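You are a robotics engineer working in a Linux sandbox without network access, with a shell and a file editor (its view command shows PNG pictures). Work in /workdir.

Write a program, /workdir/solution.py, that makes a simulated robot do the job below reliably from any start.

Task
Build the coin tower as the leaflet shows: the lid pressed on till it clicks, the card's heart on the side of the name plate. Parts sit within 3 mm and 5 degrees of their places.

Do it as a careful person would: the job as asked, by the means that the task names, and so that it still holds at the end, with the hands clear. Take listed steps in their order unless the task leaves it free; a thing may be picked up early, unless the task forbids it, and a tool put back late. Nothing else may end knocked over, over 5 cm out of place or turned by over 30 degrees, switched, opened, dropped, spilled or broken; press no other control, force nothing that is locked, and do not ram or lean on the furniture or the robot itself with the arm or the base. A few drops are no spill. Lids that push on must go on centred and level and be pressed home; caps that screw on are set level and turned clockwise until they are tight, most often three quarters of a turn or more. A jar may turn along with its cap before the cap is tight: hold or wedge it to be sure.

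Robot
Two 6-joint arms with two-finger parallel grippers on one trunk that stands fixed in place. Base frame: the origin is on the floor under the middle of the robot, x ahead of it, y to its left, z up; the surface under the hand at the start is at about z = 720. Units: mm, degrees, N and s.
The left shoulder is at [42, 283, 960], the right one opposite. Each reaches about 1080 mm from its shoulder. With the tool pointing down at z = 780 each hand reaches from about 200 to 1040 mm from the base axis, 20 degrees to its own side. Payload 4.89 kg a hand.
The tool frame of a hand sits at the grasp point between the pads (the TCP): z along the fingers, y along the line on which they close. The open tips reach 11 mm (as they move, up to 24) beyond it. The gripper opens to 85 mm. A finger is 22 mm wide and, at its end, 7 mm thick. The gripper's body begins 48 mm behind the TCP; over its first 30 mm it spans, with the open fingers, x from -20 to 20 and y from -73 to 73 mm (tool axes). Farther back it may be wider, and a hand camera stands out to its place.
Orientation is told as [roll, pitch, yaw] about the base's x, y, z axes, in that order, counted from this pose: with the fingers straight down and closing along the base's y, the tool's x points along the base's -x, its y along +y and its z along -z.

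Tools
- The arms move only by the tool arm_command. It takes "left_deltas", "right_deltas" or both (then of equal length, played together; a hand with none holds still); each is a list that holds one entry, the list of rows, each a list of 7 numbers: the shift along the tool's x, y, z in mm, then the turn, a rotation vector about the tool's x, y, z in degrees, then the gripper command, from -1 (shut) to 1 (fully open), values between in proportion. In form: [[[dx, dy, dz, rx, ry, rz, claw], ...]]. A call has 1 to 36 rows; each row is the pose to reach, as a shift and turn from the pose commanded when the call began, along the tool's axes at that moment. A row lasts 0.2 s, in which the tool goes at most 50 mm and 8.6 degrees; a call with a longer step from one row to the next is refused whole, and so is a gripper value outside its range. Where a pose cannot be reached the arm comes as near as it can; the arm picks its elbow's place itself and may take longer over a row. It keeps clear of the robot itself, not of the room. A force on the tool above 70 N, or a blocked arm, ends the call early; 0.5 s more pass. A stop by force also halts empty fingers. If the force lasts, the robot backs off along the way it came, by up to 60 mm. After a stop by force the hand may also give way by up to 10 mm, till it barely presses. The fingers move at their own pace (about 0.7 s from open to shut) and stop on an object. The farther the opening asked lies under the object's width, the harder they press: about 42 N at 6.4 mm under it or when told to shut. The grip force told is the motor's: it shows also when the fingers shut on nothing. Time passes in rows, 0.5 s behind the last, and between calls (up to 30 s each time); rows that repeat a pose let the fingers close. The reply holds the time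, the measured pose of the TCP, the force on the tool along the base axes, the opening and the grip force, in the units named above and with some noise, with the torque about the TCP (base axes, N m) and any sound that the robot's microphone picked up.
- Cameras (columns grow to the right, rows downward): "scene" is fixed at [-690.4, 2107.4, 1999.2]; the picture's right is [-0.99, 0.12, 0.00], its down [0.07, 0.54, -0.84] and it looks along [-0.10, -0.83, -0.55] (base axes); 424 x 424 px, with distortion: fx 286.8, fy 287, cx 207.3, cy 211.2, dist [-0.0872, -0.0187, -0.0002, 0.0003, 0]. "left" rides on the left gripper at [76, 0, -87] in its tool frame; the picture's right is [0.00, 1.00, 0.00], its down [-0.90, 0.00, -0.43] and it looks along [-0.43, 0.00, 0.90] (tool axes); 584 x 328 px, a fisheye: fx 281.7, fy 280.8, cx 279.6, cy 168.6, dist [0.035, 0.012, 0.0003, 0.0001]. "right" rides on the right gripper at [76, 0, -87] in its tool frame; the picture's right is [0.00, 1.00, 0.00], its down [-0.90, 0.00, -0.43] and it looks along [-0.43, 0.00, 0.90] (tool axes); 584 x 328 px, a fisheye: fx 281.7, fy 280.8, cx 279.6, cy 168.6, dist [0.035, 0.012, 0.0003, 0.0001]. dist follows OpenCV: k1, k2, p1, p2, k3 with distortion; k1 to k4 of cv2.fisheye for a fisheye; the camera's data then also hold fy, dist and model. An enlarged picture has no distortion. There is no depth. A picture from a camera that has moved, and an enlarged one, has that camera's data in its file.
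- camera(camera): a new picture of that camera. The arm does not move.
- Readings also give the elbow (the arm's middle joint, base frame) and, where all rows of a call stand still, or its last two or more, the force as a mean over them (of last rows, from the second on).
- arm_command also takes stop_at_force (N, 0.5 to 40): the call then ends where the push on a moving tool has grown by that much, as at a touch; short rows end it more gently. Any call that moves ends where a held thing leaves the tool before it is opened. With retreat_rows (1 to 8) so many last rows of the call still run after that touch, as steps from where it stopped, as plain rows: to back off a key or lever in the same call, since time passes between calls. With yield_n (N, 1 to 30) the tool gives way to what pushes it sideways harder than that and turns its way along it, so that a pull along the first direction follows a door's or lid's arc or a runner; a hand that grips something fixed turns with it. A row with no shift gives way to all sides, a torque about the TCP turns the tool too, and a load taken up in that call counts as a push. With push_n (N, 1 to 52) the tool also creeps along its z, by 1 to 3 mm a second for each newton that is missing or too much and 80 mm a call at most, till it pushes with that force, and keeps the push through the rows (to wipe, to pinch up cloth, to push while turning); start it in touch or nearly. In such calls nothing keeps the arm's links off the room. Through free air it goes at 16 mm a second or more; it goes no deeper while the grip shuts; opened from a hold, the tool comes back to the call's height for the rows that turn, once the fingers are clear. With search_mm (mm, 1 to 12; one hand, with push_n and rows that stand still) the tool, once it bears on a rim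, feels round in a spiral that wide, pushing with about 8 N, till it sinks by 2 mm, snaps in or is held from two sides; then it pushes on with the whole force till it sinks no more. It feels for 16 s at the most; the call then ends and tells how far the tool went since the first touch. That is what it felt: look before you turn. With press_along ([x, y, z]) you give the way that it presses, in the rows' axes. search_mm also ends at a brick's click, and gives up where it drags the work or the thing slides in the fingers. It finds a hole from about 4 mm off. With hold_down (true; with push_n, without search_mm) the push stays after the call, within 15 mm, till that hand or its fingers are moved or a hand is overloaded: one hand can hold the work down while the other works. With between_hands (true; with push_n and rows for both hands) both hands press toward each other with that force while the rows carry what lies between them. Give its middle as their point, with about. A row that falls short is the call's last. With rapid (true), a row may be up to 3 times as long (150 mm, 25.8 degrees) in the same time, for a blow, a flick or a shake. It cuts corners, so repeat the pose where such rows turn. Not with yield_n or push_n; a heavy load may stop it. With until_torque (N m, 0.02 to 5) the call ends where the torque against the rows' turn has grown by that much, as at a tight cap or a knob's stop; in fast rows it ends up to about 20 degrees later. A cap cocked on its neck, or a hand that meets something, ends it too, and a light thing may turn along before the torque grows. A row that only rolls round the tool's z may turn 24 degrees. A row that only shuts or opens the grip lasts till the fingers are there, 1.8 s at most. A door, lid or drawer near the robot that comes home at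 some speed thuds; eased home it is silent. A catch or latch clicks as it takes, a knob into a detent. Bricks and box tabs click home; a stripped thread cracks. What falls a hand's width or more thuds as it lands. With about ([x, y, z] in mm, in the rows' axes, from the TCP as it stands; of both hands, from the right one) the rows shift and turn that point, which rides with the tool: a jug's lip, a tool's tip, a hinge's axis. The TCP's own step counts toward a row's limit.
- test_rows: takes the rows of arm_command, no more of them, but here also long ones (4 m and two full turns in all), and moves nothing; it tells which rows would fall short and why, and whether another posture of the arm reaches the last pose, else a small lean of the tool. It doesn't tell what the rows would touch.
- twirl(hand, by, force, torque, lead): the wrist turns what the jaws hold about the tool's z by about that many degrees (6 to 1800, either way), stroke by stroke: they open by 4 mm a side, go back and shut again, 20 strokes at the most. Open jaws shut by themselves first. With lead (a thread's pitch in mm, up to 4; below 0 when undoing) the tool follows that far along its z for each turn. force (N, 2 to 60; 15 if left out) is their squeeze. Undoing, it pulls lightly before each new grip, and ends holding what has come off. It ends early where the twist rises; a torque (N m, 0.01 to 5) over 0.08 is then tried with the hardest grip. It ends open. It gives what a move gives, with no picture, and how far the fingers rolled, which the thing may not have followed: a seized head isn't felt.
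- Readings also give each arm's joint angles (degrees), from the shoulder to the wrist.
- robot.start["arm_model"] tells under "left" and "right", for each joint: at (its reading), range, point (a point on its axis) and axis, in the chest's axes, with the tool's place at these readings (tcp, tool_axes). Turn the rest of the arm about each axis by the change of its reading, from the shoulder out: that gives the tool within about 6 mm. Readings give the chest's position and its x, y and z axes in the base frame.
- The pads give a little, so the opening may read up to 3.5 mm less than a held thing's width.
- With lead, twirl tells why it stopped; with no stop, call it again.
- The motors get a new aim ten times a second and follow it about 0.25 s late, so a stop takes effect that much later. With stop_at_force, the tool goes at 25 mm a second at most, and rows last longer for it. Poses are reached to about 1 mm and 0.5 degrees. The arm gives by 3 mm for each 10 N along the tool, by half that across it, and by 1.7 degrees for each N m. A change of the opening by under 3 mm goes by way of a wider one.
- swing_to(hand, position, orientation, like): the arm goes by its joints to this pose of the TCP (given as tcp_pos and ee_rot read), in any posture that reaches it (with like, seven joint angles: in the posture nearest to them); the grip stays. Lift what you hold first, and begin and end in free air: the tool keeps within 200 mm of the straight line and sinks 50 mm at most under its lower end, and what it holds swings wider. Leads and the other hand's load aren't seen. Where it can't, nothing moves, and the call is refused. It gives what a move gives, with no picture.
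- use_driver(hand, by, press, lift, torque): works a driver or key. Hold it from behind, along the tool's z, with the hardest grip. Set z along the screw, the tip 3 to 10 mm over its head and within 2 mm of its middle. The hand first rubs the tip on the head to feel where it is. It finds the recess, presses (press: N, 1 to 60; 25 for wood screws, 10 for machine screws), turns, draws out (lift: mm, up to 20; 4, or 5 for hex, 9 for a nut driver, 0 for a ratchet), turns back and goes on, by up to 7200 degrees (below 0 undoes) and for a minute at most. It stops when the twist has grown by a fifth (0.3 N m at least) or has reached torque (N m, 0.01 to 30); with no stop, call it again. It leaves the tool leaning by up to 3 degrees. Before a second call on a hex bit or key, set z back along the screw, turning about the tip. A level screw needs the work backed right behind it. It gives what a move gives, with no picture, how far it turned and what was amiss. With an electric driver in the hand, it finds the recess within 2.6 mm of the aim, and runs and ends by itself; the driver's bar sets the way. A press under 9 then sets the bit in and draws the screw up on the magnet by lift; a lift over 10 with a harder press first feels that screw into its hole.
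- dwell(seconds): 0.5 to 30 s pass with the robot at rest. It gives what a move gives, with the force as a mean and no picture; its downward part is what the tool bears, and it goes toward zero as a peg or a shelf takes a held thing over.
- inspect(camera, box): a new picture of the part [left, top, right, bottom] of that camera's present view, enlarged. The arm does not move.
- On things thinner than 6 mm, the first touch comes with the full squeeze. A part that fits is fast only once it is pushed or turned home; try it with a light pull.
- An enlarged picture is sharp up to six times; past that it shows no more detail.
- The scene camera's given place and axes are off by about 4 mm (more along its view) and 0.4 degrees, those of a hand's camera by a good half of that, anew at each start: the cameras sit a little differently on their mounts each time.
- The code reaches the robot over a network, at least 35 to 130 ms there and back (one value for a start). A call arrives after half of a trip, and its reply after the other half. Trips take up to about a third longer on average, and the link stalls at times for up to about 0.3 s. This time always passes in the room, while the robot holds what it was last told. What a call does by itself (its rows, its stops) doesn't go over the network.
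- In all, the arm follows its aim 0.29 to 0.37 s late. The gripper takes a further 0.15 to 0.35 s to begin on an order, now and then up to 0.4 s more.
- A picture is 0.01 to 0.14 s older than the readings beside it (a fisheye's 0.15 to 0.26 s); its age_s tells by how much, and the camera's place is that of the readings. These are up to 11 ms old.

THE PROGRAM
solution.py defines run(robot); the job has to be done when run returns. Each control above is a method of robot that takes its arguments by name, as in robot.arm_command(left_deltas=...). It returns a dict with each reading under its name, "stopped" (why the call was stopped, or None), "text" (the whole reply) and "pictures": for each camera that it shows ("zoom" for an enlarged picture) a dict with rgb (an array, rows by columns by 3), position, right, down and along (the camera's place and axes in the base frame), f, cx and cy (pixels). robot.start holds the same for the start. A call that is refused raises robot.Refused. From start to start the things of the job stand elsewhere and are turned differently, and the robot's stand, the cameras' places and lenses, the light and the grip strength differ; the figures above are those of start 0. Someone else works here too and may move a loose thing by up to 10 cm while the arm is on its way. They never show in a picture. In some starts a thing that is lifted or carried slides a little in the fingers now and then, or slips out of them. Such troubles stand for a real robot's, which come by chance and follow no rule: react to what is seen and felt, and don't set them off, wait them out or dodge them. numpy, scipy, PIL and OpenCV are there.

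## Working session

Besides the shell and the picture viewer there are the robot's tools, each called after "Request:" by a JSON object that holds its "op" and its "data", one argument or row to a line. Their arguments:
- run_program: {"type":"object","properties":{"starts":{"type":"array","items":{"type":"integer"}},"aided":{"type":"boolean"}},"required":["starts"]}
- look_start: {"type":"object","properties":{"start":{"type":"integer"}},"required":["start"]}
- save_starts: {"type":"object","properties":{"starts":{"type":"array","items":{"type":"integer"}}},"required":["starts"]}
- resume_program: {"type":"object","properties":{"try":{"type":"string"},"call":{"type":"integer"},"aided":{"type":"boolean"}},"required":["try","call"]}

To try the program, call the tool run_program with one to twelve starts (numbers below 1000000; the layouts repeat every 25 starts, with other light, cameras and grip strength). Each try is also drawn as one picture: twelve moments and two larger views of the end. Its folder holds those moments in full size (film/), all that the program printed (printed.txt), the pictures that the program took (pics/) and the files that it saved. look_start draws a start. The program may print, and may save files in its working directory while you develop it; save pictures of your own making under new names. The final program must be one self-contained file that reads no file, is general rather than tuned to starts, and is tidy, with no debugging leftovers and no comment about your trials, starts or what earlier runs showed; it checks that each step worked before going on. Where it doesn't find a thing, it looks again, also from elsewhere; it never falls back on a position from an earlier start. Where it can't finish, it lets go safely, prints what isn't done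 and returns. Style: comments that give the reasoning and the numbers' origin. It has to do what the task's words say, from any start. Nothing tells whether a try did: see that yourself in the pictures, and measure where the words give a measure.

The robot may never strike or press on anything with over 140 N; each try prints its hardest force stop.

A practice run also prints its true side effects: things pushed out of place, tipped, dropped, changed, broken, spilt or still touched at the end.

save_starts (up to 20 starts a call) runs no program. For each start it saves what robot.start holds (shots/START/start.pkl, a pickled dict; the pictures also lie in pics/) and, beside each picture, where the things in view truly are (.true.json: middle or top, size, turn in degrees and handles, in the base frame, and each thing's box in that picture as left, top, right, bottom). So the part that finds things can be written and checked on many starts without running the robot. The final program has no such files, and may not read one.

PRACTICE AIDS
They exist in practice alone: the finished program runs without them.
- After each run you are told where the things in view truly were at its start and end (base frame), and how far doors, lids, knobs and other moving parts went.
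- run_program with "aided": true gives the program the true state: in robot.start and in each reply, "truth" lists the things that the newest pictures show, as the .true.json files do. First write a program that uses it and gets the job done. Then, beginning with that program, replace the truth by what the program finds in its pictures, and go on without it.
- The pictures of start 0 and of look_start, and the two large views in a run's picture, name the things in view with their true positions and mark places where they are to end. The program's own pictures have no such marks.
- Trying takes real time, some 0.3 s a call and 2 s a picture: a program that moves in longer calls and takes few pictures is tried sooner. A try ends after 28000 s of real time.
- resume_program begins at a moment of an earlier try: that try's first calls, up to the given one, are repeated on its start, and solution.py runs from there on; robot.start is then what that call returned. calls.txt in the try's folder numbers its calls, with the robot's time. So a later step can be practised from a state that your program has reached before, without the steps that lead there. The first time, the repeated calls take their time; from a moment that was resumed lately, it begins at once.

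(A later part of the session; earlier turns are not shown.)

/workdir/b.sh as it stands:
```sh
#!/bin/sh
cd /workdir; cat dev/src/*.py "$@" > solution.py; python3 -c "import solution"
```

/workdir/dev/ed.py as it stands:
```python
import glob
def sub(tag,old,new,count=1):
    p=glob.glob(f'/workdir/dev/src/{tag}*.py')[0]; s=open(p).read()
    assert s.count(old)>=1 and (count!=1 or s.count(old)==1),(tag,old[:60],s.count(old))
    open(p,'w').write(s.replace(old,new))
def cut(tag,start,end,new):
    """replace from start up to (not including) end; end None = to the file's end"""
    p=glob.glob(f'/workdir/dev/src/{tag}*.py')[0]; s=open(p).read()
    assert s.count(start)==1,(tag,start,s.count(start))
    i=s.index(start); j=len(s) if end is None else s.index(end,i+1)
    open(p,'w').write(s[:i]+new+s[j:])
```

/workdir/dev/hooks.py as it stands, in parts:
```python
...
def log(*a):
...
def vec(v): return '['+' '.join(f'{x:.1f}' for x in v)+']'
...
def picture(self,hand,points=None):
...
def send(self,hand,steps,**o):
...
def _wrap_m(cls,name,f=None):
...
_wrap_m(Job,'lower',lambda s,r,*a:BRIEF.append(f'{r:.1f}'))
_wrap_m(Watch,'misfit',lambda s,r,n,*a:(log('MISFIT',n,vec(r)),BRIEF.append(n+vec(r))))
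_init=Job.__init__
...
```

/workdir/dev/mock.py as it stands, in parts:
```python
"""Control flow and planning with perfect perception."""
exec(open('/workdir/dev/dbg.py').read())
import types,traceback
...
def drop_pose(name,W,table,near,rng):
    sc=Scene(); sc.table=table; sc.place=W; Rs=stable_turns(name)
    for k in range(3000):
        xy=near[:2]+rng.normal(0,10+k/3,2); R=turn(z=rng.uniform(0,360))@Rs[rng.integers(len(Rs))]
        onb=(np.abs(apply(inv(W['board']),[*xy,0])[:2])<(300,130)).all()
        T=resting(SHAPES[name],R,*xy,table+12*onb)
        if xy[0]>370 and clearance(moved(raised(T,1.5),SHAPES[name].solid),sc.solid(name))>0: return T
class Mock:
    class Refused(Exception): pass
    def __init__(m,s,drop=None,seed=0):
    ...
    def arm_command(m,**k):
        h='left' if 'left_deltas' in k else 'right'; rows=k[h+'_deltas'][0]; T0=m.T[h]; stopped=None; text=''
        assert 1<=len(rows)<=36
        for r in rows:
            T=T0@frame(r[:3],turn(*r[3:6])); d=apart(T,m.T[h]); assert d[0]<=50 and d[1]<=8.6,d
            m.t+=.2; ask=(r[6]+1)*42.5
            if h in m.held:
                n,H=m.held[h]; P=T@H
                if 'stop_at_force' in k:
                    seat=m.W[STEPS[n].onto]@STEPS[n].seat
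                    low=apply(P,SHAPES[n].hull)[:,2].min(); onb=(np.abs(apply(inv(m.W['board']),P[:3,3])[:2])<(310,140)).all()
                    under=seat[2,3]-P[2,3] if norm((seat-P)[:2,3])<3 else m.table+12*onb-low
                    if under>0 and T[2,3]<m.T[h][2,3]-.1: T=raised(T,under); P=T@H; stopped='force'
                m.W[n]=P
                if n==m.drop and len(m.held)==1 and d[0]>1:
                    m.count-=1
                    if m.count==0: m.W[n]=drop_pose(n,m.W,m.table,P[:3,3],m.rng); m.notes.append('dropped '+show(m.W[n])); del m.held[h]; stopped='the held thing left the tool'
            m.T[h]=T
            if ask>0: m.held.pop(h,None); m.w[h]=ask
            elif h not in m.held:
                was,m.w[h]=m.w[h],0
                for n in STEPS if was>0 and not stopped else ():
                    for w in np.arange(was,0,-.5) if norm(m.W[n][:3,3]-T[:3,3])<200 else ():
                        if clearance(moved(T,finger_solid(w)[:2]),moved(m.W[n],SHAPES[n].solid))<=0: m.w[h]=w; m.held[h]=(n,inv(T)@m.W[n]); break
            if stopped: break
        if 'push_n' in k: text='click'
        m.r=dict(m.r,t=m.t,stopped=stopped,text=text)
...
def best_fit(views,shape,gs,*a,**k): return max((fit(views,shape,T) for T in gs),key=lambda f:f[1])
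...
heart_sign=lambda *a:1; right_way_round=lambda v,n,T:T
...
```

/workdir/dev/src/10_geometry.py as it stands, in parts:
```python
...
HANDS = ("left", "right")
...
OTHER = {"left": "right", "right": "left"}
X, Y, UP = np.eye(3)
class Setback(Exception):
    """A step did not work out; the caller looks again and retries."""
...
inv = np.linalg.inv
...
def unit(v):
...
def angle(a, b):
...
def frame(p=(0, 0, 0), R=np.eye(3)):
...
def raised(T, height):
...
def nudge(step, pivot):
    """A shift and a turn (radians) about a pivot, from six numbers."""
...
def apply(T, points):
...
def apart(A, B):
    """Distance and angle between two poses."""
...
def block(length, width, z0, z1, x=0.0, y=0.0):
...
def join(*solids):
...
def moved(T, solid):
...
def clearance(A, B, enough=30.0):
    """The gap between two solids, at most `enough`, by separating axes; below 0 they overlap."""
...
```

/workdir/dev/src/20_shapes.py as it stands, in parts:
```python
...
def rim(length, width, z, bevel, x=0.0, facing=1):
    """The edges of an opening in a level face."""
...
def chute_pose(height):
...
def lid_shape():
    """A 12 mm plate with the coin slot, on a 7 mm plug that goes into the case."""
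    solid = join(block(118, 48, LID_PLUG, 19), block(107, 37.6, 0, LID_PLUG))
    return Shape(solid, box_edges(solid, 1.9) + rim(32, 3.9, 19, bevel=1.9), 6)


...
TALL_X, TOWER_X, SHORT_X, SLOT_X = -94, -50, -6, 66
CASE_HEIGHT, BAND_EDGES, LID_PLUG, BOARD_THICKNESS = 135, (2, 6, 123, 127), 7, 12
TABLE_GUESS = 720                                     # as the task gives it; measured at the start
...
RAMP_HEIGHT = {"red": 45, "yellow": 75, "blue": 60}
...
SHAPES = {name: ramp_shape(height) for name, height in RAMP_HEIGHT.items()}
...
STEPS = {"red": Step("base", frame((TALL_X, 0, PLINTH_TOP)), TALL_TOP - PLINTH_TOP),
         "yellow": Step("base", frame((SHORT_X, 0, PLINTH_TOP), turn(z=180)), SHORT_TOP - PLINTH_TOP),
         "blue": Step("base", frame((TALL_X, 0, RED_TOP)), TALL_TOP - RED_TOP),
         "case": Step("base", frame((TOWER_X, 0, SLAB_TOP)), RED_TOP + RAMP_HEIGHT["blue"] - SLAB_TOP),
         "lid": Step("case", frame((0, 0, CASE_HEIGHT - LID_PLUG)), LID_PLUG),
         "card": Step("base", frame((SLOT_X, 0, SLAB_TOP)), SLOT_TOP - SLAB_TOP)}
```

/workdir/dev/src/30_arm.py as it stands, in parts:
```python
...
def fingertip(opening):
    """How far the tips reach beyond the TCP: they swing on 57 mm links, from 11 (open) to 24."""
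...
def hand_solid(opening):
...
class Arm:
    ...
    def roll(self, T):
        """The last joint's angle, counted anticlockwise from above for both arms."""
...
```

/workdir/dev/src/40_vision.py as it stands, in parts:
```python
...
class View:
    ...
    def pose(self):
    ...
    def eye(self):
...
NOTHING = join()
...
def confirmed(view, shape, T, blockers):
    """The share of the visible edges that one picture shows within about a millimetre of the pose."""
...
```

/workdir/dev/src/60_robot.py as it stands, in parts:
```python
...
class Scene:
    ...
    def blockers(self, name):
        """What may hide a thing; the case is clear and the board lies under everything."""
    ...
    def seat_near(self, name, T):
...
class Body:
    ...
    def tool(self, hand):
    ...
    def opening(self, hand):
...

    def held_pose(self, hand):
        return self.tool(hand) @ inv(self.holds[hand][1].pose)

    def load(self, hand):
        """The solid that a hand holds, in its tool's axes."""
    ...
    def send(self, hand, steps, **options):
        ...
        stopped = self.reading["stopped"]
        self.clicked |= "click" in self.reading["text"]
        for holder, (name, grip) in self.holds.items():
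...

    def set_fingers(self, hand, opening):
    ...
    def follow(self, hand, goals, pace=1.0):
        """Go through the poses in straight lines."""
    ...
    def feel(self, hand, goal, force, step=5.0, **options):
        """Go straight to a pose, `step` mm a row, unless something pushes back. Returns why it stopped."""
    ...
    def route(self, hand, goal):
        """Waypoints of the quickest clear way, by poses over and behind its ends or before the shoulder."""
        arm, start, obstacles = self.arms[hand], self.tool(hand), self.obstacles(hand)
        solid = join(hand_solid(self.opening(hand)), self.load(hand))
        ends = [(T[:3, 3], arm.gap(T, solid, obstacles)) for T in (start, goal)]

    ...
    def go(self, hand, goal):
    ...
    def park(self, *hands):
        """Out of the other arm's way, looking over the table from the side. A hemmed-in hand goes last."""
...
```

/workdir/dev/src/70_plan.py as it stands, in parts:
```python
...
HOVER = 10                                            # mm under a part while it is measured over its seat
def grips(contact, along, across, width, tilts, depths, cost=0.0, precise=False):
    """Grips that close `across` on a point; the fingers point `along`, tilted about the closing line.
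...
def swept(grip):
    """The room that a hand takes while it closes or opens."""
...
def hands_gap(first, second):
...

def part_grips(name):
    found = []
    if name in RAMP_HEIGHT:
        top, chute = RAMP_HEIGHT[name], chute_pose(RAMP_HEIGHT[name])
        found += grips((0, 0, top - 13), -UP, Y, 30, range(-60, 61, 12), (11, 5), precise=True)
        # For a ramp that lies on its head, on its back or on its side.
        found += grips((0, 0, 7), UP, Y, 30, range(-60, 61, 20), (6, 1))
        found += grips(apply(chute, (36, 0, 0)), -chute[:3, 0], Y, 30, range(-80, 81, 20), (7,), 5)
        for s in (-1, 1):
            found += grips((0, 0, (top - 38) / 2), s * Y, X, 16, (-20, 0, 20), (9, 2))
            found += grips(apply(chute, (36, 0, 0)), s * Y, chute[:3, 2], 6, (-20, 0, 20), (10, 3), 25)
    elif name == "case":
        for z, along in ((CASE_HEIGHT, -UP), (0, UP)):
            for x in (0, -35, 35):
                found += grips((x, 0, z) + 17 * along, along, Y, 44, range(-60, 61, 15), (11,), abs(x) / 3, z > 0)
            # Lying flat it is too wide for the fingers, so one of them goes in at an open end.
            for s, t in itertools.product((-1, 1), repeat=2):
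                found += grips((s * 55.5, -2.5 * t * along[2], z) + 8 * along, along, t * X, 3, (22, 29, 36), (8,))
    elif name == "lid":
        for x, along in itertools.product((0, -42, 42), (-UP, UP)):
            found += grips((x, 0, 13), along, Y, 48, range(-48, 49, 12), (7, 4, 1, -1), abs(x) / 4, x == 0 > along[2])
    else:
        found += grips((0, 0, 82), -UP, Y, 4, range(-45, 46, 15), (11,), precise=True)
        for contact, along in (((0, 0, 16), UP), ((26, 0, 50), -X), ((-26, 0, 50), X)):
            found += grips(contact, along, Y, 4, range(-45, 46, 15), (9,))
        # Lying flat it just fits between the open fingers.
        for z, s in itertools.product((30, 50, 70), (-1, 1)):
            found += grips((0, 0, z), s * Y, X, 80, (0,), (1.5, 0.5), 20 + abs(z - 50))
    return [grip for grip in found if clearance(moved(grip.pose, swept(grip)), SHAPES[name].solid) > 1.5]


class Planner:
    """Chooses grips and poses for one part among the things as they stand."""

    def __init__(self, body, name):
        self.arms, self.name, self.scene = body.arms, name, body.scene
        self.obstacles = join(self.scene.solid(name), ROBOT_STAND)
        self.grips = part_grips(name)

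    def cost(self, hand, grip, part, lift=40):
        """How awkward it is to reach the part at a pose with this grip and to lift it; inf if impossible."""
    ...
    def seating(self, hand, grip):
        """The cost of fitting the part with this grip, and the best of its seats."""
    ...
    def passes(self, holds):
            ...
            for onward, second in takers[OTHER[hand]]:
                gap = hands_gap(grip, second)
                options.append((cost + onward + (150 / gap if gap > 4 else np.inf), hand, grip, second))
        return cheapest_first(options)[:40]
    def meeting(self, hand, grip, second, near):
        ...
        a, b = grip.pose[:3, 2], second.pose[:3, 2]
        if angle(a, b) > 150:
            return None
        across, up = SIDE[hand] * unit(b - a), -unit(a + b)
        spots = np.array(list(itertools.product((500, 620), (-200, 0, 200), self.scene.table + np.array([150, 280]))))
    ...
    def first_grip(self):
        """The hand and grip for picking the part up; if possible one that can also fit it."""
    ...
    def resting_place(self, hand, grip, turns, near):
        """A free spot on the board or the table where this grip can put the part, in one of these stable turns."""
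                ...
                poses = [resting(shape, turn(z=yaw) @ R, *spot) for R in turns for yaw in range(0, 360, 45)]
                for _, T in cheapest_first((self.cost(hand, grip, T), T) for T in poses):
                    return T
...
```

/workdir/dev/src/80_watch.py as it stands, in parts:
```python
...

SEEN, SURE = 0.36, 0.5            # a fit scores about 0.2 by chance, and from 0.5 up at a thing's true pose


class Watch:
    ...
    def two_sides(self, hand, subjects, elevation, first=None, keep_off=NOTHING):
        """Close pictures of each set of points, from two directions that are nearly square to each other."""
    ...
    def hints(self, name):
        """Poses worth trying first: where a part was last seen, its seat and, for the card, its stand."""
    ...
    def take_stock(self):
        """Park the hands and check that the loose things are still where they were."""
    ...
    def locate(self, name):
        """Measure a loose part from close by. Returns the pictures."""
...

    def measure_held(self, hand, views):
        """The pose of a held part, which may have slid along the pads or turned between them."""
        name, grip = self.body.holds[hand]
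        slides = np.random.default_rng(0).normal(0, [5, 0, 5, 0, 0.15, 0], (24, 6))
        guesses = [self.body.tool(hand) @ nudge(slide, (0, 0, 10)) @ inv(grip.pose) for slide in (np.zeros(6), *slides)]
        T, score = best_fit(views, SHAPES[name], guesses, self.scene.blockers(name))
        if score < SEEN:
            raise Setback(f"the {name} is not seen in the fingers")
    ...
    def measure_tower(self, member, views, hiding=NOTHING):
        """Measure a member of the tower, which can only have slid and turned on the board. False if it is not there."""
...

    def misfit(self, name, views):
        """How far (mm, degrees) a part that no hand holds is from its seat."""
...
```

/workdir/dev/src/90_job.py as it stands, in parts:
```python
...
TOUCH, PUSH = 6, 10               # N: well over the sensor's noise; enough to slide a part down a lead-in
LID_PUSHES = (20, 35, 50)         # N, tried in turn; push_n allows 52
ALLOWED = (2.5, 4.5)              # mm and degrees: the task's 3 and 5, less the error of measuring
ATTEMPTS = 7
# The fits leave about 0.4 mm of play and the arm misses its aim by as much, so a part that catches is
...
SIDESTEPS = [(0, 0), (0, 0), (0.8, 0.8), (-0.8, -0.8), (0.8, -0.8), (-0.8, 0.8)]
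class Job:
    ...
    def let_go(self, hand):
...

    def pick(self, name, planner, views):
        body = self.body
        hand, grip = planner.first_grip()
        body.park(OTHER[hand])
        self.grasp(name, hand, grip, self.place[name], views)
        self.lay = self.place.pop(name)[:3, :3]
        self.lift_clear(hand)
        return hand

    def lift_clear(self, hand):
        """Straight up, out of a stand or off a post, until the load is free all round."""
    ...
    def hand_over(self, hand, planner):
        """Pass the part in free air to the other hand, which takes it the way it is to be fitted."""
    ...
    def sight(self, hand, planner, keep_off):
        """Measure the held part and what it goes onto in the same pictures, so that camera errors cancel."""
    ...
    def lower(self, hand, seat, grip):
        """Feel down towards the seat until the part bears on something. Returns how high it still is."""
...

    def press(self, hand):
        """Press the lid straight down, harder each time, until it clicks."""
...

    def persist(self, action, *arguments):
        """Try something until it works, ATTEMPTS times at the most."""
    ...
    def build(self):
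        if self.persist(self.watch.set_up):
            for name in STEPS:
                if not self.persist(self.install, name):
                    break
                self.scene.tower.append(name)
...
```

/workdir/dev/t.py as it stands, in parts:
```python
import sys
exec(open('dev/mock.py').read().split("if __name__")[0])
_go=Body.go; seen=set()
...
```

```bash
cd /workdir && sed -n '/DONE case/,$p' runs/014_start2/log.txt | cut -c1-200 | head -36; grep -h -i -E "sound|heard|click|thud|short" runs/014_*/log.txt | cut -c1-260 | head -20; for s in 1 3 4 8 15; do grep -A3 -B1 -m1 "press" runs/014_start$s/log.txt | cut -c1-170; done
```

```text
503 DONE case
516 #60 take_stock:fit base v73-74 0.66  d [0.4 -1.1 -0.0][-1.1 0.1 -0.1] 0s
516 #61 take_stock:fit lid v73-74 0.78  d [0.6 -0.0 0.4][0.1 0.1 -0.1] 0s
516 #62 take_stock:fit card v73-74 0.56  d [-1.8 0.9 11.1][3.1 4.6 0.7] 0s
527 #63 locate:find lid v75-76 0.73 [525.3 -148.0 719.6][-0.3 0.3 -74.7] d [0.3 0.7 -0.4][-0.0 0.5 -0.1] 1s
527 PLAN lid right w48 [0.0 0.0 27.3][0.0 180.0 0.0] P
531   grasp:set_fingers r  w67.7 F[-0.0 -0.0 -0.1] 
538 #64 grasp:fit lid v75-77 0.76  d [0.1 0.1 -0.1][0.0 0.0 -0.0] 0s
538 #65 confirmed lid [77] 0.93
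542   grasp:feel r  w67.7 F[0.1 -0.3 -1.4] 
544   grasp:set_fingers r  w47.9 F[0.0 0.0 0.2] 
546   lift_clear:feel r  w47.9 F[0.9 -0.3 -0.2] 
555   insert:feel r rel[1.5 -0.8 14.6][0.1 -0.1 -0.4] w47.9 F[0.3 -0.2 -0.6] 
568 #66 measure_held:best_fit lid v78-82 0.72  d [0.7 -0.4 -0.5][0.3 -0.2 -0.0] 1s
568 #67 measure_tower:best_fit case v78-82 0.67  d [-0.4 0.4 0.0][-0.0 -0.0 -0.2] 0s
568    collar [12.4 -40.5]
572   insert:feel r rel[-0.5 -1.2 17.6][-0.1 0.2 0.3] w47.9 F[0.2 0.9 0.0] 
575   lower:feel r rel[-0.2 0.4 1.2][-0.3 -0.2 0.2] w47.9 F[-0.9 -1.1 1.4] row 13 (right hand): FORCE
578   insert:press r rel[-0.3 -0.1 0.2][-0.2 -0.1 0.2] w47.9 F[-3.8 -2.2 17.0]  heard: snap
580   insert:press r rel[-0.5 0.2 0.1][-0.3 -0.1 0.2] w47.9 F[-7.5 -4.2 32.8] 
583   insert:press r rel[-1.7 0.8 -9.7][0.2 0.3 0.2] w47.6 F[-8.9 -4.7 44.0] 
584   insert:feel r rel[-1.8 0.5 -9.9][0.4 0.3 0.2] w47.6 F[-4.5 -2.0 31.5] 
601 #68 measure_held:best_fit lid v83-87 0.73  d [1.0 0.2 10.4][-0.9 -0.4 -0.1] 1s
601 #69 measure_tower:best_fit case v83-87 0.74  d [-0.7 0.9 0.2][-0.0 -0.0 -0.0] 0s
601    collar [34.6 -46.7]
601 SETBACK the lid has slid too far in the fingers sight < insert < install
605   lift_clear:feel r  w47.6 F[0.6 0.8 -2.4] 
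605 SETBACK the lid cannot be passed to the other hand next_grip < hand_over < install
607   lift_clear:feel r  w47.6 F[-0.1 0.5 -1.2] 
607 SETBACK the lid cannot be passed to the other hand next_grip < hand_over < install
609   lift_clear:feel r  w47.6 F[-0.2 0.0 -1.6] 
614 SETBACK there is no place to put the lid down resting_place < put_down < recover
615   lift_clear:feel r  w47.6 F[0.1 0.0 -1.9] 
615 SETBACK the lid cannot be passed to the other hand next_grip < hand_over < install
617   lift_clear:feel r  w47.6 F[-0.4 0.2 -1.9] 
617 SETBACK the lid cannot be passed to the other hand next_grip < hand_over < install
745   insert:press r rel[-0.0 0.2 -0.1][0.2 -0.1 -0.1] w48.2 F[-2.2 -1.7 17.0]  heard: snap
833   park:set_fingers r  w85.1 F[0.0 -0.0 -0.4]  heard: thud
786   insert:press r rel[-0.1 -0.1 0.5][-0.2 -0.1 -0.0] w47.8 F[-2.4 -2.4 17.1]  heard: snap
857   go:follow r  w47.4 F[0.4 -0.4 0.0]  heard: pop
866   park:set_fingers r  w85.1 F[0.2 0.2 -0.2]  heard: thud, thud
578   insert:press r rel[-0.3 -0.1 0.2][-0.2 -0.1 0.2] w47.9 F[-3.8 -2.2 17.0]  heard: snap
637   park:set_fingers r  w85.3 F[-0.1 0.3 -0.5]  heard: thud
705   insert:press r rel[-0.7 0.1 -0.4][-0.0 -0.2 -0.1] w47.9 F[-3.1 -3.0 17.1]  heard: snap
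763   park:set_fingers r  w85.2 F[-0.0 0.0 -0.2]  heard: thud, thud
410   face:follow l  w85.2 F[0.1 0.0 0.0]  left hand out of reach, approached as far as the arm can: row 20 (row 20: the arm would meet the robot's body; short by 10.0 mm and 10.0 degrees)
696   insert:press r rel[-0.2 0.4 -0.2][0.2 0.1 -0.1] w48.1 F[-3.3 -5.1 17.0]  heard: snap
702   insert:press r rel[-0.2 0.4 0.2][-0.2 -0.0 -0.1] w47.8 F[-3.4 -2.1 17.3]  heard: snap
763   park:set_fingers r  w85.2 F[0.0 0.0 -0.5]  heard: thud, thud, thud
742   lower:feel r rel[0.1 0.0 1.4][0.2 -0.1 -0.1] w48.2 F[-1.0 1.3 2.4] row 12 (right hand): FORCE
745   insert:press r rel[-0.0 0.2 -0.1][0.2 -0.1 -0.1] w48.2 F[-2.2 -1.7 17.0]  heard: snap
748   insert:press r rel[-0.2 0.4 -0.3][0.4 0.1 -0.1] w48.2 F[-5.6 -4.3 33.1] 
751   insert:press r rel[-1.3 0.9 -23.7][0.8 0.4 0.0] w47.6 F[-5.7 -2.0 37.8] 
752   insert:feel r rel[-1.2 0.8 -24.0][0.8 0.4 0.0] w47.6 F[-2.5 1.7 23.8] 
702   lower:feel r rel[-0.6 0.0 0.5][-0.1 -0.2 -0.1] w47.9 F[-0.3 -0.6 1.1] row 12 (right hand): FORCE
705   insert:press r rel[-0.7 0.1 -0.4][-0.0 -0.2 -0.1] w47.9 F[-3.1 -3.0 17.1]  heard: snap
707   insert:press r rel[-0.7 0.3 -0.5][-0.0 -0.1 -0.0] w47.9 F[-4.9 -5.0 33.0] 
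710   insert:press r rel[-2.7 0.6 -14.8][0.2 0.5 -0.0] w47.4 F[-7.3 -5.4 42.2] 
712   insert:feel r rel[-2.7 0.6 -15.0][0.2 0.5 -0.0] w47.4 F[-5.0 0.6 29.0] 
693   lower:feel r rel[-0.4 0.6 1.0][0.1 0.1 -0.2] w48.1 F[-0.3 -0.6 -0.3] row 10 (right hand): FORCE
696   insert:press r rel[-0.2 0.4 -0.2][0.2 0.1 -0.1] w48.1 F[-3.3 -5.1 17.0]  heard: snap
699   insert:press r rel[-2.2 0.5 -17.3][0.5 0.6 -0.2] w47.3 F[-4.3 -2.6 25.4] 
701   insert:press r rel[-2.9 0.9 -38.9][0.9 0.6 -0.1] w49.4 F[-5.6 -1.9 37.4] 
703   insert:feel r rel[-2.9 1.0 -39.0][0.8 0.6 -0.1] w49.4 F[-5.5 -0.3 34.4] 
699   lower:feel r rel[-0.3 0.7 1.2][-0.1 -0.0 -0.1] w47.8 F[0.0 0.2 1.1] row 12 (right hand): FORCE
702   insert:press r rel[-0.2 0.4 0.2][-0.2 -0.0 -0.1] w47.8 F[-3.4 -2.1 17.3]  heard: snap
704   insert:press r rel[-0.4 0.6 0.1][-0.2 -0.0 -0.1] w47.8 F[-6.0 -4.0 33.0] 
707   insert:press r rel[-1.7 0.8 -10.4][0.3 0.4 -0.1] w47.7 F[-7.9 -3.9 43.3] 
709   insert:feel r rel[-1.7 0.9 -10.6][0.2 0.4 -0.1] w47.7 F[-5.6 -2.4 31.3] 
783   lower:feel r rel[-0.4 -0.1 1.8][-0.1 -0.2 -0.0] w47.8 F[-0.3 -0.3 2.4] row 13 (right hand): FORCE
786   insert:press r rel[-0.1 -0.1 0.5][-0.2 -0.1 -0.0] w47.8 F[-2.4 -2.4 17.1]  heard: snap
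788   insert:press r rel[-0.2 0.2 0.4][0.0 -0.1 -0.0] w47.8 F[-5.4 -4.6 33.2] 
791   insert:press r rel[-2.0 0.9 -18.1][0.3 0.2 -0.0] w47.4 F[-7.5 -3.3 39.8] 
793   insert:feel r rel[-2.0 0.9 -18.4][0.3 0.2 -0.0] w47.4 F[-4.9 2.0 27.6] 
```

```bash
cd /workdir && f(){ grep -B$3 -A$4 -m1 "$2" runs/014_start$1/log.txt | grep -v collar | cut -c1-150; echo; }; f 1 "has moved" 7 12; f 3 "met something" 8 9; f 8 "case has slid" 7 0; f 15 "blue slipped" 4 9;  f 3 "yellow slipped" 3 0; grep -h -A1 -E "(find|held:best_fit) case" runs/014_*/log.txt | grep collar | awk '{printf "%s %s  ",$3,$4}'; echo; grep -h confirmed runs/014_*/log.txt | awk '{printf "%s %s  ",$4,$6}'
```

```text
422 #54 take_stock:fit card v64-65 0.72  d [-0.9 0.5 0.5][0.3 0.8 0.1] 0s
430 #55 locate:find case v66-67 0.78 [608.4 329.3 742.0][-90.1 -8.0 7.9] d [-0.1 1.5 -0.1][-0.2 0.5 -179.3] 3s
430 PLAN case left w3 [55.5 -7.2 -5.3][-28.2 -28.2 -86.8] -
436   grasp:set_fingers l  w22.7 F[-0.0 -0.2 0.1] 
441 #56 grasp:fit case v66-68 0.59  d [0.0 -0.0 -0.0][-0.0 0.0 0.0] 0s
441 #57 confirmed case [68] 0.12
441 SETBACK the case has moved grasp < pick < install
448   park:set_fingers l  w85.2 F[0.1 -0.1 -0.2] 
448 #58 take_stock:fit base v69-70 0.73  d [0.2 -0.1 -0.5][-0.3 -0.1 0.0] 0s
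448 #59 take_stock:fit case v69-70 0.24  d [1.1 -7.2 -6.9][-3.2 -3.2 -4.7] 0s
448 #60 take_stock:fit lid v69-70 0.74  d [-0.0 0.4 -0.0][1.2 0.3 0.1] 0s
448 #61 take_stock:fit card v69-70 0.72  d [-0.6 0.5 0.3][0.3 0.4 0.3] 0s
496 #62 search:find case v71-74 0.63 [697.3 354.2 740.9][-89.7 -8.2 7.8] d [92.0 1.0 8.9][0.3 -0.0 -0.2] 14s
518 #63 locate:find case v75-76 0.80 [697.0 353.6 741.6][10.6 -122.0 -122.0] d [-0.4 -0.7 -0.5][-0.2 0.0 -179.7] 4s
518 PLAN case left w3 [55.5 7.2 -5.3][28.2 -28.2 86.8] -
525   grasp:set_fingers l  w22.7 F[0.0 0.1 -0.0] 
527 #64 grasp:fit case v75-77 0.83  d [0.0 -0.0 0.0][-0.0 0.0 -0.1] 0s

591 #71 take_stock:fit card v82-83 0.77  d [-6.2 2.6 3.1][2.1 4.0 0.8] 0s
601 #72 locate:find lid v84-85 0.72 [434.4 -139.7 726.3][2.0 -6.9 -25.5] d [0.3 -0.4 0.1][-0.2 2.0 179.9] 1s
601 PLAN lid right w48 [0.0 0.0 27.3][0.0 180.0 0.0] P
605   grasp:set_fingers r  w68.1 F[-0.1 0.1 0.2] 
612 #73 grasp:fit lid v84-86 0.72  d [0.2 0.1 0.0][-0.1 -0.0 -0.0] 0s
612 #74 confirmed lid [86] 0.92
616   grasp:feel r  w68.1 F[0.1 0.0 1.7] row 15 (right hand): FORCE
619   back_off:feel r  w68.1 F[0.2 -0.2 0.1] 
619 SETBACK the fingers met something on their way to the lid grasp < pick < install
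627   park:set_fingers r  w85.1 F[-0.1 -0.1 0.0] 
627 #75 take_stock:fit base v87-88 0.70  d [-1.2 0.0 0.2][0.3 -0.2 -0.1] 0s
627 #76 take_stock:fit lid v87-88 0.26  d [-3.1 8.4 1.9][16.8 5.6 -1.4] 0s
627 #77 take_stock:fit card v87-88 0.77  d [-6.6 2.6 3.2][2.0 4.4 0.6] 0s
640 #78 search:find lid v89-92 0.70 [363.8 -155.9 719.0][0.7 5.2 154.3] d [-57.0 -45.1 1.6][-9.2 -11.3 -179.4] 2s
654 #79 locate:find lid v93-94 0.86 [364.2 -155.5 720.0][0.2 0.0 -25.7] d [-0.2 -0.4 1.0][-0.7 6.2 179.9] 1s
654 PLAN lid right w48 [0.0 0.0 27.3][0.0 180.0 0.0] P
658   grasp:set_fingers r  w67.8 F[-0.2 -0.1 -0.0] 
664 #80 grasp:fit lid v93-95 0.84  d [0.1 0.0 0.0][-0.0 -0.1 -0.0] 0s

473   grasp:feel l  w64.4 F[0.1 0.3 -0.2] 
475   grasp:set_fingers l  w44.1 F[-0.1 0.2 -0.1] 
477   lift_clear:feel l  w44.1 F[0.7 -0.2 -1.4] 
499   insert:feel l rel[-0.4 -0.6 123.3][-0.3 0.0 0.1] w44.1 F[1.0 -1.2 -1.2] 
514 #59 measure_held:best_fit case v68-72 0.65  d [0.4 -0.0 -25.3][-0.1 -0.3 0.1] 2s
514 #60 measure_tower:best_fit base v68-72 0.54  d [-0.1 0.2 -0.4][0.0 0.0 0.3] 0s
514 SETBACK the case has slid too far in the fingers sight < insert < install

406   grasp:feel l  w50.4 F[-0.1 -1.0 0.2] 
408   grasp:set_fingers l  w30.0 F[0.0 0.1 -0.1] 
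410   lift_clear:feel l  w30.0 F[0.1 -0.4 -0.2] 
413   go:follow l  w0.2 F[0.3 -0.5 0.0] row 13 (left hand): the held thing left the tool
413 SETBACK the blue slipped out of the fingers send < send < follow < go < insert < install
420   park:set_fingers l  w85.3 F[0.1 -0.0 -0.1] 
420 #48 take_stock:fit base v54-55 0.76  d [-0.2 0.2 0.2][-0.3 -0.1 0.0] 0s
420 #49 take_stock:fit case v54-55 0.66  d [0.2 -0.1 0.9][-0.5 -0.2 -0.1] 0s
420 #50 take_stock:fit lid v54-55 0.81  d [0.1 -0.3 0.0][-1.0 0.3 -0.1] 0s
420 #51 take_stock:fit card v54-55 0.64  d [-1.0 -0.1 1.0][-0.1 1.7 0.2] 0s
467 #52 search:find blue v56-59 0.70 [646.2 93.7 731.3][0.1 -0.1 -31.2] d [-60.8 91.1 -75.1][0.1 0.1 59.0] 1s
479 #53 locate:find blue v60-61 0.85 [646.5 93.3 731.7][-0.1 0.2 -31.0] d [0.3 -0.2 0.3][-0.3 0.2 0.2] 1s
479 PLAN blue left w30 [0.0 0.0 59.7][0.0 180.0 0.0] P
482   grasp:set_fingers l  w50.3 F[0.2 0.1 -0.2] 

245   grasp:set_fingers r  w30.0 F[-0.0 -0.0 0.1] 
247   lift_clear:feel r  w30.0 F[0.0 0.5 -0.1] 
250   go:follow r  w0.0 F[0.2 0.5 0.2] row 12 (right hand): the held thing left the tool
250 SETBACK the yellow slipped out of the fingers send < send < follow < go < insert < install

[36.4 19.3]  [47.5 -5.2]  [29.6 21.7]  [44.5 6.5]  [51.6 25.1]  [99.0 -10.1]  [37.6 16.2]  [49.8 12.6]  [45.6 22.3]  [94.5 -25.1]  [41.8 -1.1]  [16.0 3.1]  [72.6 -11.6]  [28.0 4.7]  [31.2 7.1]  [54.1 -37.7]  [51.4 8.6]  [49.4 -11.6]  [54.8 33.8]  [96.8 -26.9]  [67.6 3.6]  [22.1 5.3]  [42.1 25.6]  [45.6 -9.3]  [78.1 -16.9]  
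red 0.94  yellow 0.98  blue 0.95  case 0.12  case 0.93  case 0.92  lid 0.91  red 0.95  yellow 0.94  yellow 0.97  blue 0.96  blue 0.96  case 0.90  case 0.87  lid 0.91  red 0.92  yellow 0.98  blue 0.92  case 0.83  lid 0.93  red 0.93  yellow 0.98  yellow 0.96  blue 0.92  case 0.83  lid 0.92  lid 0.90  red 0.92  yellow 0.96  blue 0.93  blue 0.96  case 0.92  case 0.93  lid 0.92  red 0.92  yellow 0.95  yellow 0.94  blue 0.93  case 0.80  case 0.89  lid 0.90  
```

```bash
cd /workdir && python3 - <<'E'
import sys; sys.path.insert(0,'/workdir/dev')
from ed import *
sub('60','''self.clicked |= "click" in self.reading["text"]''','''self.clicked |= any(sound in self.reading["text"].partition("heard:")[2] for sound in ("click", "snap"))''')
sub('60','''        solid = join(hand_solid(self.opening(hand)), self.load(hand))
''','''        load = self.load(hand)
        solid = join(hand_solid(self.opening(hand)), load, moved(frame((0, 0, 15)), load))    # it may slide out a bit
''')
sub('60','''    def held_pose(self''','''    def nearest_hand(self, T):
        return min(HANDS, key=lambda hand: apart(self.tool(hand), T)[0])

    def held_pose(self''')
cut('70','def part_grips(','class Planner','''def part_grips(name):
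    """The grips from above that fit a part, and others for picking it up however it may lie."""
    found = []
    if name in RAMP_HEIGHT:
        top, chute = RAMP_HEIGHT[name], chute_pose(RAMP_HEIGHT[name])
        found += grips((0, 0, top - 16), -UP, Y, 30, range(-60, 61, 12), (17, 10, 3), precise=True)
        found += grips((0, 0, 7), UP, Y, 30, range(-100, 101, 20), (6, 1))
        found += grips(apply(chute, (36, 0, 0)), -chute[:3, 0], Y, 30, range(-100, 101, 20), (7,), 5)
        for s in (-1, 1):
            found += grips((0, 0, (top - 38) / 2), s * Y, X, 16, range(-60, 61, 20), (9, 2))
            found += grips(apply(chute, (36, 0, 0)), s * Y, chute[:3, 2], 6, range(-60, 61, 20), (10, 3), 25)
    elif name == "case":
        for z, along in ((CASE_HEIGHT, -UP), (0, UP)):
            for x in (0, -35, 35):
                found += grips((x, 0, z) + 20 * along, along, Y, 44, range(-60, 61, 15), (17, 8), abs(x) / 3, z > 0)
            # Lying flat it is too wide for the fingers, so one of them goes in at an open end, as far as
            # its tilt allows with 2.5 mm to spare above and below, and they pinch a narrow wall.
            for s, t, (tilt, depth) in itertools.product((-1, 1), (-1, 1), ((30, 16), (45, 13), (58, 10), (68, 3))):
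                y = (16.5 - 11 / np.cos(np.radians(tilt))) * t * along[2]
                found += grips((s * 55.5, y, z), along, t * X, 3, (tilt,), (depth,), 16 - depth)
        for s in (-1, 1):
            found += grips((-37 * s, 0, 45), s * X, Y, 44, range(-45, 46, 15), (17, 8), 5)
    elif name == "lid":
        for x, s in itertools.product((0, -42, 42), (-1, 1)):
            found += grips((x, 0, 13), s * UP, Y, 48, range(-84, 85, 12), (9, 6, 3, 0), abs(x) / 4, x == 0 > s)
            if x:
                found += grips((x, 0, 9.5), s * Y, UP, 19, range(-60, 61, 20), (5, -5), 10)
    else:
        found += grips((0, 0, 80), -UP, Y, 4, range(-45, 46, 15), (17, 8), precise=True)
        for contact, along in (((0, 0, 14), UP), ((26, 0, 30), -X), ((-26, 0, 30), X), ((26, 0, 70), -X), ((-26, 0, 70), X)):
            found += grips(contact, along, Y, 4, range(-45, 46, 15), (12, 0))
        # Lying flat it just fits between the open fingers.
        for z, s in itertools.product((12, 30, 50, 70, 88), (-1, 1)):
            found += grips((0, 0, z), s * Y, X, 80, (-40, -20, 0, 20, 40), (10, 5, 1.5, 0.5), 10 + abs(z - 50) / 2)
    return [grip for grip in found if clearance(moved(grip.pose, swept(grip)), SHAPES[name].solid) > 1.5]


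''')
sub('70','''                    return T
        raise Setback(f"there is no place to put the {self.name} down")
''','''                    return T
        return None
''')
sub('70','self.cost(hand, grip, T), T) for T in poses','self.cost(hand, grip, raised(T, 10)), T) for T in poses')
cut('80','    def measure_held(','        T, score = best_fit(views, SHAPES[name], guesses','''    def measure_held(self, hand, views):
        """The pose of a held part, which may have turned between the pads or slid down their whole length."""
        (name, grip), tool = self.body.holds[hand], self.body.tool(hand)
        downhill = -unit(tool[2, :3] * (1, 0, 1))
        guesses = [tool @ nudge(np.append(mm * downhill, np.radians(degrees) * Y), (0, 0, 10)) @ inv(grip.pose)
                   for mm in (0, -6, *range(6, 37, 6)) for degrees in (0, -7, 7, -14, 14, -22, 22, -32, 32)]
''')
cut('80','    def misfit(',None,'''    def in_place(self, name, views):
        """Whether a part that no hand holds is seen in its seat."""
        if apart(self.place[name], self.scene.seat_near(name, self.place[name]))[0] > 10:
            return False
        if not self.measure_tower(STEPS[name].onto, views):
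            raise Setback("the tower is not where it was")
        self.place[name], score = best_fit(views, SHAPES[name], self.hints(name), self.scene.blockers(name))
        misfit = apart(self.place[name], self.scene.seat_near(name, self.place[name]))
        return (score > SEEN and np.less(misfit, ALLOWED).all()
                and (name != "card" or heart_sign(views, self.place[name]) > 0))

    def check(self, name):
        """Take the working hand away and see with the other that the part sits as it should."""
        hand, points = self.body.nearest_hand(self.place[name]), self.scene.points(name)
        self.body.park(hand)
        both = np.concatenate([points, self.scene.points(STEPS[name].onto)])
        if not self.in_place(name, self.two_sides(OTHER[hand], [points, both], 35)):
            raise Setback(f"the {name} does not sit in its place")


''')
sub('80','''true pose
''','''true pose
ALLOWED = (2.5, 4.5)              # mm and degrees: the task's 3 and 5, less the error of measuring
''')
sub('90','''LID_PUSHES = (20, 35, 50)         # N, tried in turn; push_n allows 52
ALLOWED = (2.5, 4.5)              # mm and degrees: the task's 3 and 5, less the error of measuring
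''','''LID_PUSHES = (22, 35, 48)         # N, tried in turn; push_n allows 52
''')
cut('90','    def press(self','    def persist(','''    def locked(self, name):
        """A lid that has clicked must not be lifted again: the case would come with it."""
        return name == "lid" and self.body.clicked

    def insert(self, hand, planner):
        """Carry the part over its seat, line it up by sight and feel it down."""
        body = self.body
        name, grip = body.holds[hand]
        seat, height = planner.seating(hand, grip)[1], STEPS[name].entry + HOVER
        body.park(OTHER[hand])
        # Stay a pad's length higher until the hand's own camera shows that the part has not slid.
        body.go(hand, raised(seat, height + 38) @ grip.pose)
        part = body.held_pose(hand)
        if confirmed(body.picture(hand, apply(part, SHAPES[name].mid)), SHAPES[name], part, NOTHING) > 0.7:
            if body.feel(hand, raised(seat, height) @ grip.pose, TOUCH, 3):
                body.feel(hand, raised(body.tool(hand), HOVER), PUSH)
        for x, y in SIDESTEPS:
            seat, grip = self.sight(hand, planner, body.solid(hand, seat @ grip.pose))
            far_off = np.greater(apart(body.held_pose(hand), raised(seat, height)), (7, 4)).any()
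            aim = seat @ frame((x, y, 0))
            body.feel(hand, raised(aim, height) @ grip.pose, TOUCH, 2)
            if far_off:
                continue
            left = self.lower(hand, aim, grip)
            if left < 3 or self.locked(name):
                self.place[name] = seat
                return self.let_go(hand)
            height = min(left + 6, height)
            body.feel(hand, raised(body.tool(hand), 6), PUSH, 2)
        raise Setback(f"the {name} does not go in")

    def press_lid(self):
        """Press on the lid's middle with shut fingers, harder each time, until it clicks."""
        body, lid = self.body, self.place["lid"]
        hand = body.nearest_hand(lid)
        arm = body.arms[hand]
        touching = arm.pose(apply(lid, UP * (LID_HEIGHT + fingertip(0))), -UP, arm.roll(body.tool(hand)))
        body.set_fingers(hand, 0)
        body.go(hand, raised(touching, 20))
        if body.feel(hand, raised(touching, -6), TOUCH, 2):
            for force in LID_PUSHES:
                if not body.clicked:
                    body.send(hand, [np.eye(4)] * 10, push_n=force)
        body.follow(hand, [raised(body.tool(hand), 40)], 0.3)
        if not body.clicked:
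            raise Setback("the lid did not click")

    def install(self, name):
        """One step of the leaflet, taken up from whatever state the last attempt left."""
        body, watch = self.body, self.watch
        if not body.holds:
            watch.take_stock()
            views = watch.locate(name)
            if not (self.locked(name) or watch.in_place(name, views)):
                self.pick(name, views)
        for hand, (_, grip) in list(body.holds.items()):
            planner = Planner(body, name)
            if planner.seating(hand, grip)[0] == np.inf:
                hand = self.hand_over(hand, planner)
            self.insert(hand, planner)
        if name == "lid" and not self.locked(name):
            self.press_lid()
        watch.check(name)

    def put_down(self, hand):
        """Lower the part until it touches: on a free spot or, if none can be reached, where it is."""
        body = self.body
        name, grip = body.holds[hand]
        spot = Planner(body, name).resting_place(hand, grip, [self.lay, np.eye(3)], body.held_pose(hand)[:3, 3])
        if spot is not None and body.route(hand, raised(spot, 40) @ grip.pose):
            body.go(hand, raised(spot, 40) @ grip.pose)
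        part = body.held_pose(hand)
        self.lower(hand, raised(part, self.scene.table - apply(part, SHAPES[name].hull)[:, 2].min()), grip)
        self.place[name] = body.held_pose(hand)
        self.let_go(hand)

    def recover(self, keep_hold):
        """Get clear after a setback. A held part is lifted free, and put down unless it is to be tried again."""
        for hand in list(self.body.holds):
            self.lift_clear(hand)
            if not keep_hold:
                self.put_down(hand)

''')
sub('90','''    def pick(self, name, planner, views):
        body = self.body
        hand, grip = planner.first_grip()
        body.park(OTHER[hand])''','''    def pick(self, name, views):
        hand, grip = Planner(self.body, name).first_grip()
        self.body.park(OTHER[hand])''')
sub('90','''        self.lift_clear(hand)
        return hand
''','''        self.lift_clear(hand)
''')
sub('90','''            for name in STEPS:
                if not''','''            for name in STEPS:
                self.body.clicked = False
                if not''')
sub('20','block(118, 48, LID_PLUG, 19)','block(118, 48, LID_PLUG, LID_HEIGHT)')
sub('20','rim(32, 3.9, 19,','rim(32, 3.9, LID_HEIGHT,')
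sub('20','CASE_HEIGHT, BAND_EDGES, LID_PLUG, BOARD_THICKNESS = 135, (2, 6, 123, 127), 7, 12','CASE_HEIGHT, BAND_EDGES, LID_PLUG, LID_HEIGHT, BOARD_THICKNESS = 135, (2, 6, 123, 127), 7, 19, 12')
p='dev/hooks.py'; s=open(p).read()
s=s.replace("""_wrap_m(Watch,'misfit',lambda s,r,n,*a:(log('MISFIT',n,vec(r)),BRIEF.append(n+vec(r))))""",
"""def _mis(s,r,n,*a):
    m=apart(s.place[n],s.scene.seat_near(n,s.place[n]))
    if m[0]<12: log('MISFIT',n,vec(m),r); BRIEF.append(n+vec(m))
_wrap_m(Watch,'in_place',_mis)""")
open(p,'w').write(s)
p='dev/mock.py'; s=open(p).read()
s=s.replace("""            m.T[h]=T
""","""            m.T[h]=T
            if 'stop_at_force' in k and m.w[h]==0 and T[2,3]<T0[2,3]-20: stopped='force'
""")
open(p,'w').write(s)
E
./b.sh dev/hooks.py; (timeout 500 python3 dev/mock.py 0 24 >/tmp/m1.txt &) ; timeout 500 python3 dev/mock.py 24 48; sleep 20; cat /tmp/m1.txt
```

```text
0 blue 24 t660 pics 116 cpu 15 dropped [645.5 228.9 719.6] [  0.    0.  -45.3] Setback: the lid did not click. Not done: lid, card not fitted.
1 case 25 t673 pics 116 cpu 16 dropped [485.4 340.7 776.4] [ 88.2 -90.    0. ] Setback: the lid did not click. Not done: lid, card not fitted.
2 lid 26 t706 pics 116 cpu 16 dropped [503.1 -75.4 743.1] [ -90.     0.  -103.4] Setback: the lid did not click. Not done: lid, card not fitted.
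3 card 27 t595 pics 107 cpu 12 Setback: the lid did not click. Not done: lid, card not fitted.
4 red 28 t828 pics 128 cpu 19 dropped [708.6 136.4 739.6] [-16.9 -90.    0. ] Setback: the lid did not click. Not done: lid, card not fitted.
7 yellow 29 t311 pics 64 cpu 13 dropped [ 639.9 -163.9  806.1] [180.   15.2 -84.5] Setback: no grip suits the yellow where it lies. Not done: yellow, blue, case, lid, card not fitted.
8 blue 30 t752 pics 124 cpu 18 dropped [419.5  17.1 727.6] [-146.7  -90.     0. ] Setback: the lid did not click. Not done: lid, card not fitted.
9 case 31 t722 pics 120 cpu 15 dropped [468.7 276.6 777. ] [-26.8  90.    0. ] Setback: the lid did not click. Not done: lid, card not fitted.
14 lid 32 t813 pics 120 cpu 18 dropped [707.  -61.4 756.5] [90.   0.  92.4] Setback: the lid did not click. Not done: lid, card not fitted.
15 card 33 t705 pics 115 cpu 18 Setback: the lid did not click. Not done: lid, card not fitted.
17 red 34 t751 pics 124 cpu 18 dropped [768.1 251.7 777.4] [180.   15.2  54.4] Setback: the lid did not click. Not done: lid, card not fitted.
18 yellow 35 t781 pics 124 cpu 18 dropped [578.9 -74.  732.3] [  0.    0.  -19.1] Setback: the lid did not click. Not done: lid, card not fitted.
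0 case 36 t662 pics 116 cpu 15 dropped [583.4 167.4 788.6] [167.2  90.    0. ] Setback: the lid did not click. Not done: lid, card not fitted.
1 lid 37 t570 pics 109 cpu 28 dropped [ 735.6 -103.6  750.4] [180.   0.  73.] Setback: no grip suits the lid where it lies. Not done: lid, card not fitted.
2 card 38 t610 pics 107 cpu 15 Setback: the lid did not click. Not done: lid, card not fitted.
3 red 39 t726 pics 120 cpu 17 dropped [605.  226.1 739.7] [ -8.6 -90.    0. ] Setback: the lid did not click. Not done: lid, card not fitted.
4 yellow 40 t792 pics 124 cpu 18 dropped [551.8  62.1 726. ] [ -0.   52.6 -89.8] Setback: the lid did not click. Not done: lid, card not fitted.
7 blue 41 t755 pics 124 cpu 17 dropped [707.4 218.4 791.5] [180.    0.  117.7] Setback: the lid did not click. Not done: lid, card not fitted.
8 case 42 t762 pics 124 cpu 19 dropped [641.1 161.5 753.6] [ -90.     0.  -108.9] Setback: the lid did not click. Not done: lid, card not fitted.
9 lid 43 t620 pics 113 cpu 30 dropped [724.4 -54.2 751. ] [180.    0.  122.1] Setback: no grip suits the lid where it lies. Not done: lid, card not fitted.
14 card 44 t678 pics 111 cpu 15 Setback: the lid did not click. Not done: lid, card not fitted.
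15 red 45 t830 pics 128 cpu 18 dropped [627.2  29.7 776.7] [180.    0.   52.2] Setback: the lid did not click. Not done: lid, card not fitted.
17 yellow 46 t722 pics 120 cpu 16 dropped [ 674.5 -111.7  731.8] [ 0.   0.  96.4] Setback: the lid did not click. Not done: lid, card not fitted.
18 blue 47 t835 pics 128 cpu 21 dropped [729.5 214.2 747.3] [-90.    0.   37.3] Setback: the lid did not click. Not done: lid, card not fitted.
0 of 24
0 red 0 t707 pics 120 cpu 15 dropped [620.6 -15.5 776.6] [180.    0.  -40.3] Setback: the lid did not click. Not done: lid, card not fitted.
1 yellow 1 t779 pics 124 cpu 17 dropped [ 620.8 -160.9  746.4] [ 90.    0.  -18.5] Setback: the lid did not click. Not done: lid, card not fitted.
2 blue 2 t376 pics 76 cpu 13 dropped [746.2 165.9 791.2] [-180.    15.2  -92.3] Setback: no grip suits the blue where it lies. Not done: blue, case, lid, card not fitted.
3 case 3 t676 pics 117 cpu 14 dropped [634.  179.2 731.7] [ 0.   0.  84.6] Setback: the lid did not click. Not done: lid, card not fitted.
4 lid 4 t790 pics 125 cpu 21 dropped [720.9 111.9 755.6] [-90.    0.  112.6] Setback: the lid did not click. Not done: lid, card not fitted.
7 card 5 t657 pics 111 cpu 15 Setback: the lid did not click. Not done: lid, card not fitted.
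8 red 6 t771 pics 124 cpu 18 dropped [591.  102.6 746.6] [ 90.    0.  134.8] Setback: the lid did not click. Not done: lid, card not fitted.
9 yellow 7 t766 pics 124 cpu 16 dropped [ 575.5 -224.3  807. ] [ 180.     0.  -158.7] Setback: the lid did not click. Not done: lid, card not fitted.
14 blue 8 t740 pics 120 cpu 16 dropped [742.9  11.  732.5] [  0.    0.  -76.1] Setback: the lid did not click. Not done: lid, card not fitted.
15 case 9 t806 pics 124 cpu 22 dropped [498.7 219.5 866.7] [180.    0.   -5.4] Setback: the lid did not click. Not done: lid, card not fitted.
17 lid 10 t750 pics 120 cpu 20 dropped [639.1 -42.5 755.8] [-90.    0.  -90.1] Setback: the lid did not click. Not done: lid, card not fitted.
18 card 11 t711 pics 115 cpu 17 Setback: the lid did not click. Not done: lid, card not fitted.
0 yellow 12 t653 pics 116 cpu 15 dropped [ 541.  -251.1  731.6] [ 0.   0.  92.9] Setback: the lid did not click. Not done: lid, card not fitted.
1 blue 13 t714 pics 121 cpu 17 dropped [620.3 174.6 731.4] [  0.    0.  -65.4] Setback: the lid did not click. Not done: lid, card not fitted.
2 case 14 t670 pics 116 cpu 17 dropped [788.2 -93.  731.1] [  0.    0.  -85.6] Setback: the lid did not click. Not done: lid, card not fitted.
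3 lid 15 t708 pics 116 cpu 20 dropped [443.8 161.3 743.7] [ -90.     0.  -101.2] Setback: the lid did not click. Not done: lid, card not fitted.
4 card 16 t705 pics 115 cpu 18 Setback: the lid did not click. Not done: lid, card not fitted.
7 red 17 t722 pics 120 cpu 16 dropped [674.7 282.2 746.5] [-90.    0.  132.5] Setback: the lid did not click. Not done: lid, card not fitted.
8 yellow 18 t667 pics 116 cpu 17 dropped [ 574.7 -335.6  731.6] [ 0.   0.  29.8] Setback: the lid did not click. Not done: lid, card not fitted.
9 blue 19 t830 pics 129 cpu 20 dropped [673.   75.4 740. ] [-36.3 -90.    0. ] Setback: the lid did not click. Not done: lid, card not fitted.
14 case 20 t804 pics 124 cpu 20 dropped [497.7 -53.1 855.5] [180.    0.   50.5] Setback: the lid did not click. Not done: lid, card not fitted.
15 lid 21 t754 pics 120 cpu 17 dropped [ 686.3 -188.4  731.7] [ 0.   0.  32.1] Setback: the lid did not click. Not done: lid, card not fitted.
17 card 22 t660 pics 111 cpu 15 Setback: the lid did not click. Not done: lid, card not fitted.
18 red 23 t779 pics 124 cpu 18 dropped [481.8 346.  728.3] [163.7 -90.    0. ] Setback: the lid did not click. Not done: lid, card not fitted.
0 of 24
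```

```bash
cd /workdir && python3 - <<'E'
import sys; sys.path.insert(0,'/workdir/dev')
from ed import *
sub('70','''                gap = hands_gap(grip, second)
                options.append((cost + onward + (150 / gap if gap > 4 else np.inf), hand, grip, second))''','''                spread = angle(grip.pose[:3, 2], second.pose[:3, 2])
                # Side by side the wrists would collide; head-on they would be stretched straight.
                gap = hands_gap(grip, second) if 35 < spread < 150 else 0
                if gap > 4:
                    options.append((cost + onward + 150 / gap + max(0, spread - 110) / 3, hand, grip, second))''')
sub('70','''        if angle(a, b) > 150:
            return None
''','')
E
sed -i "s/text='click'/text='heard: snap'/" dev/mock.py; ./b.sh dev/hooks.py; (timeout 1400 python3 dev/mock.py 0 60 >/tmp/m1.txt 2>&1 &)
```

```text
(no output)
```

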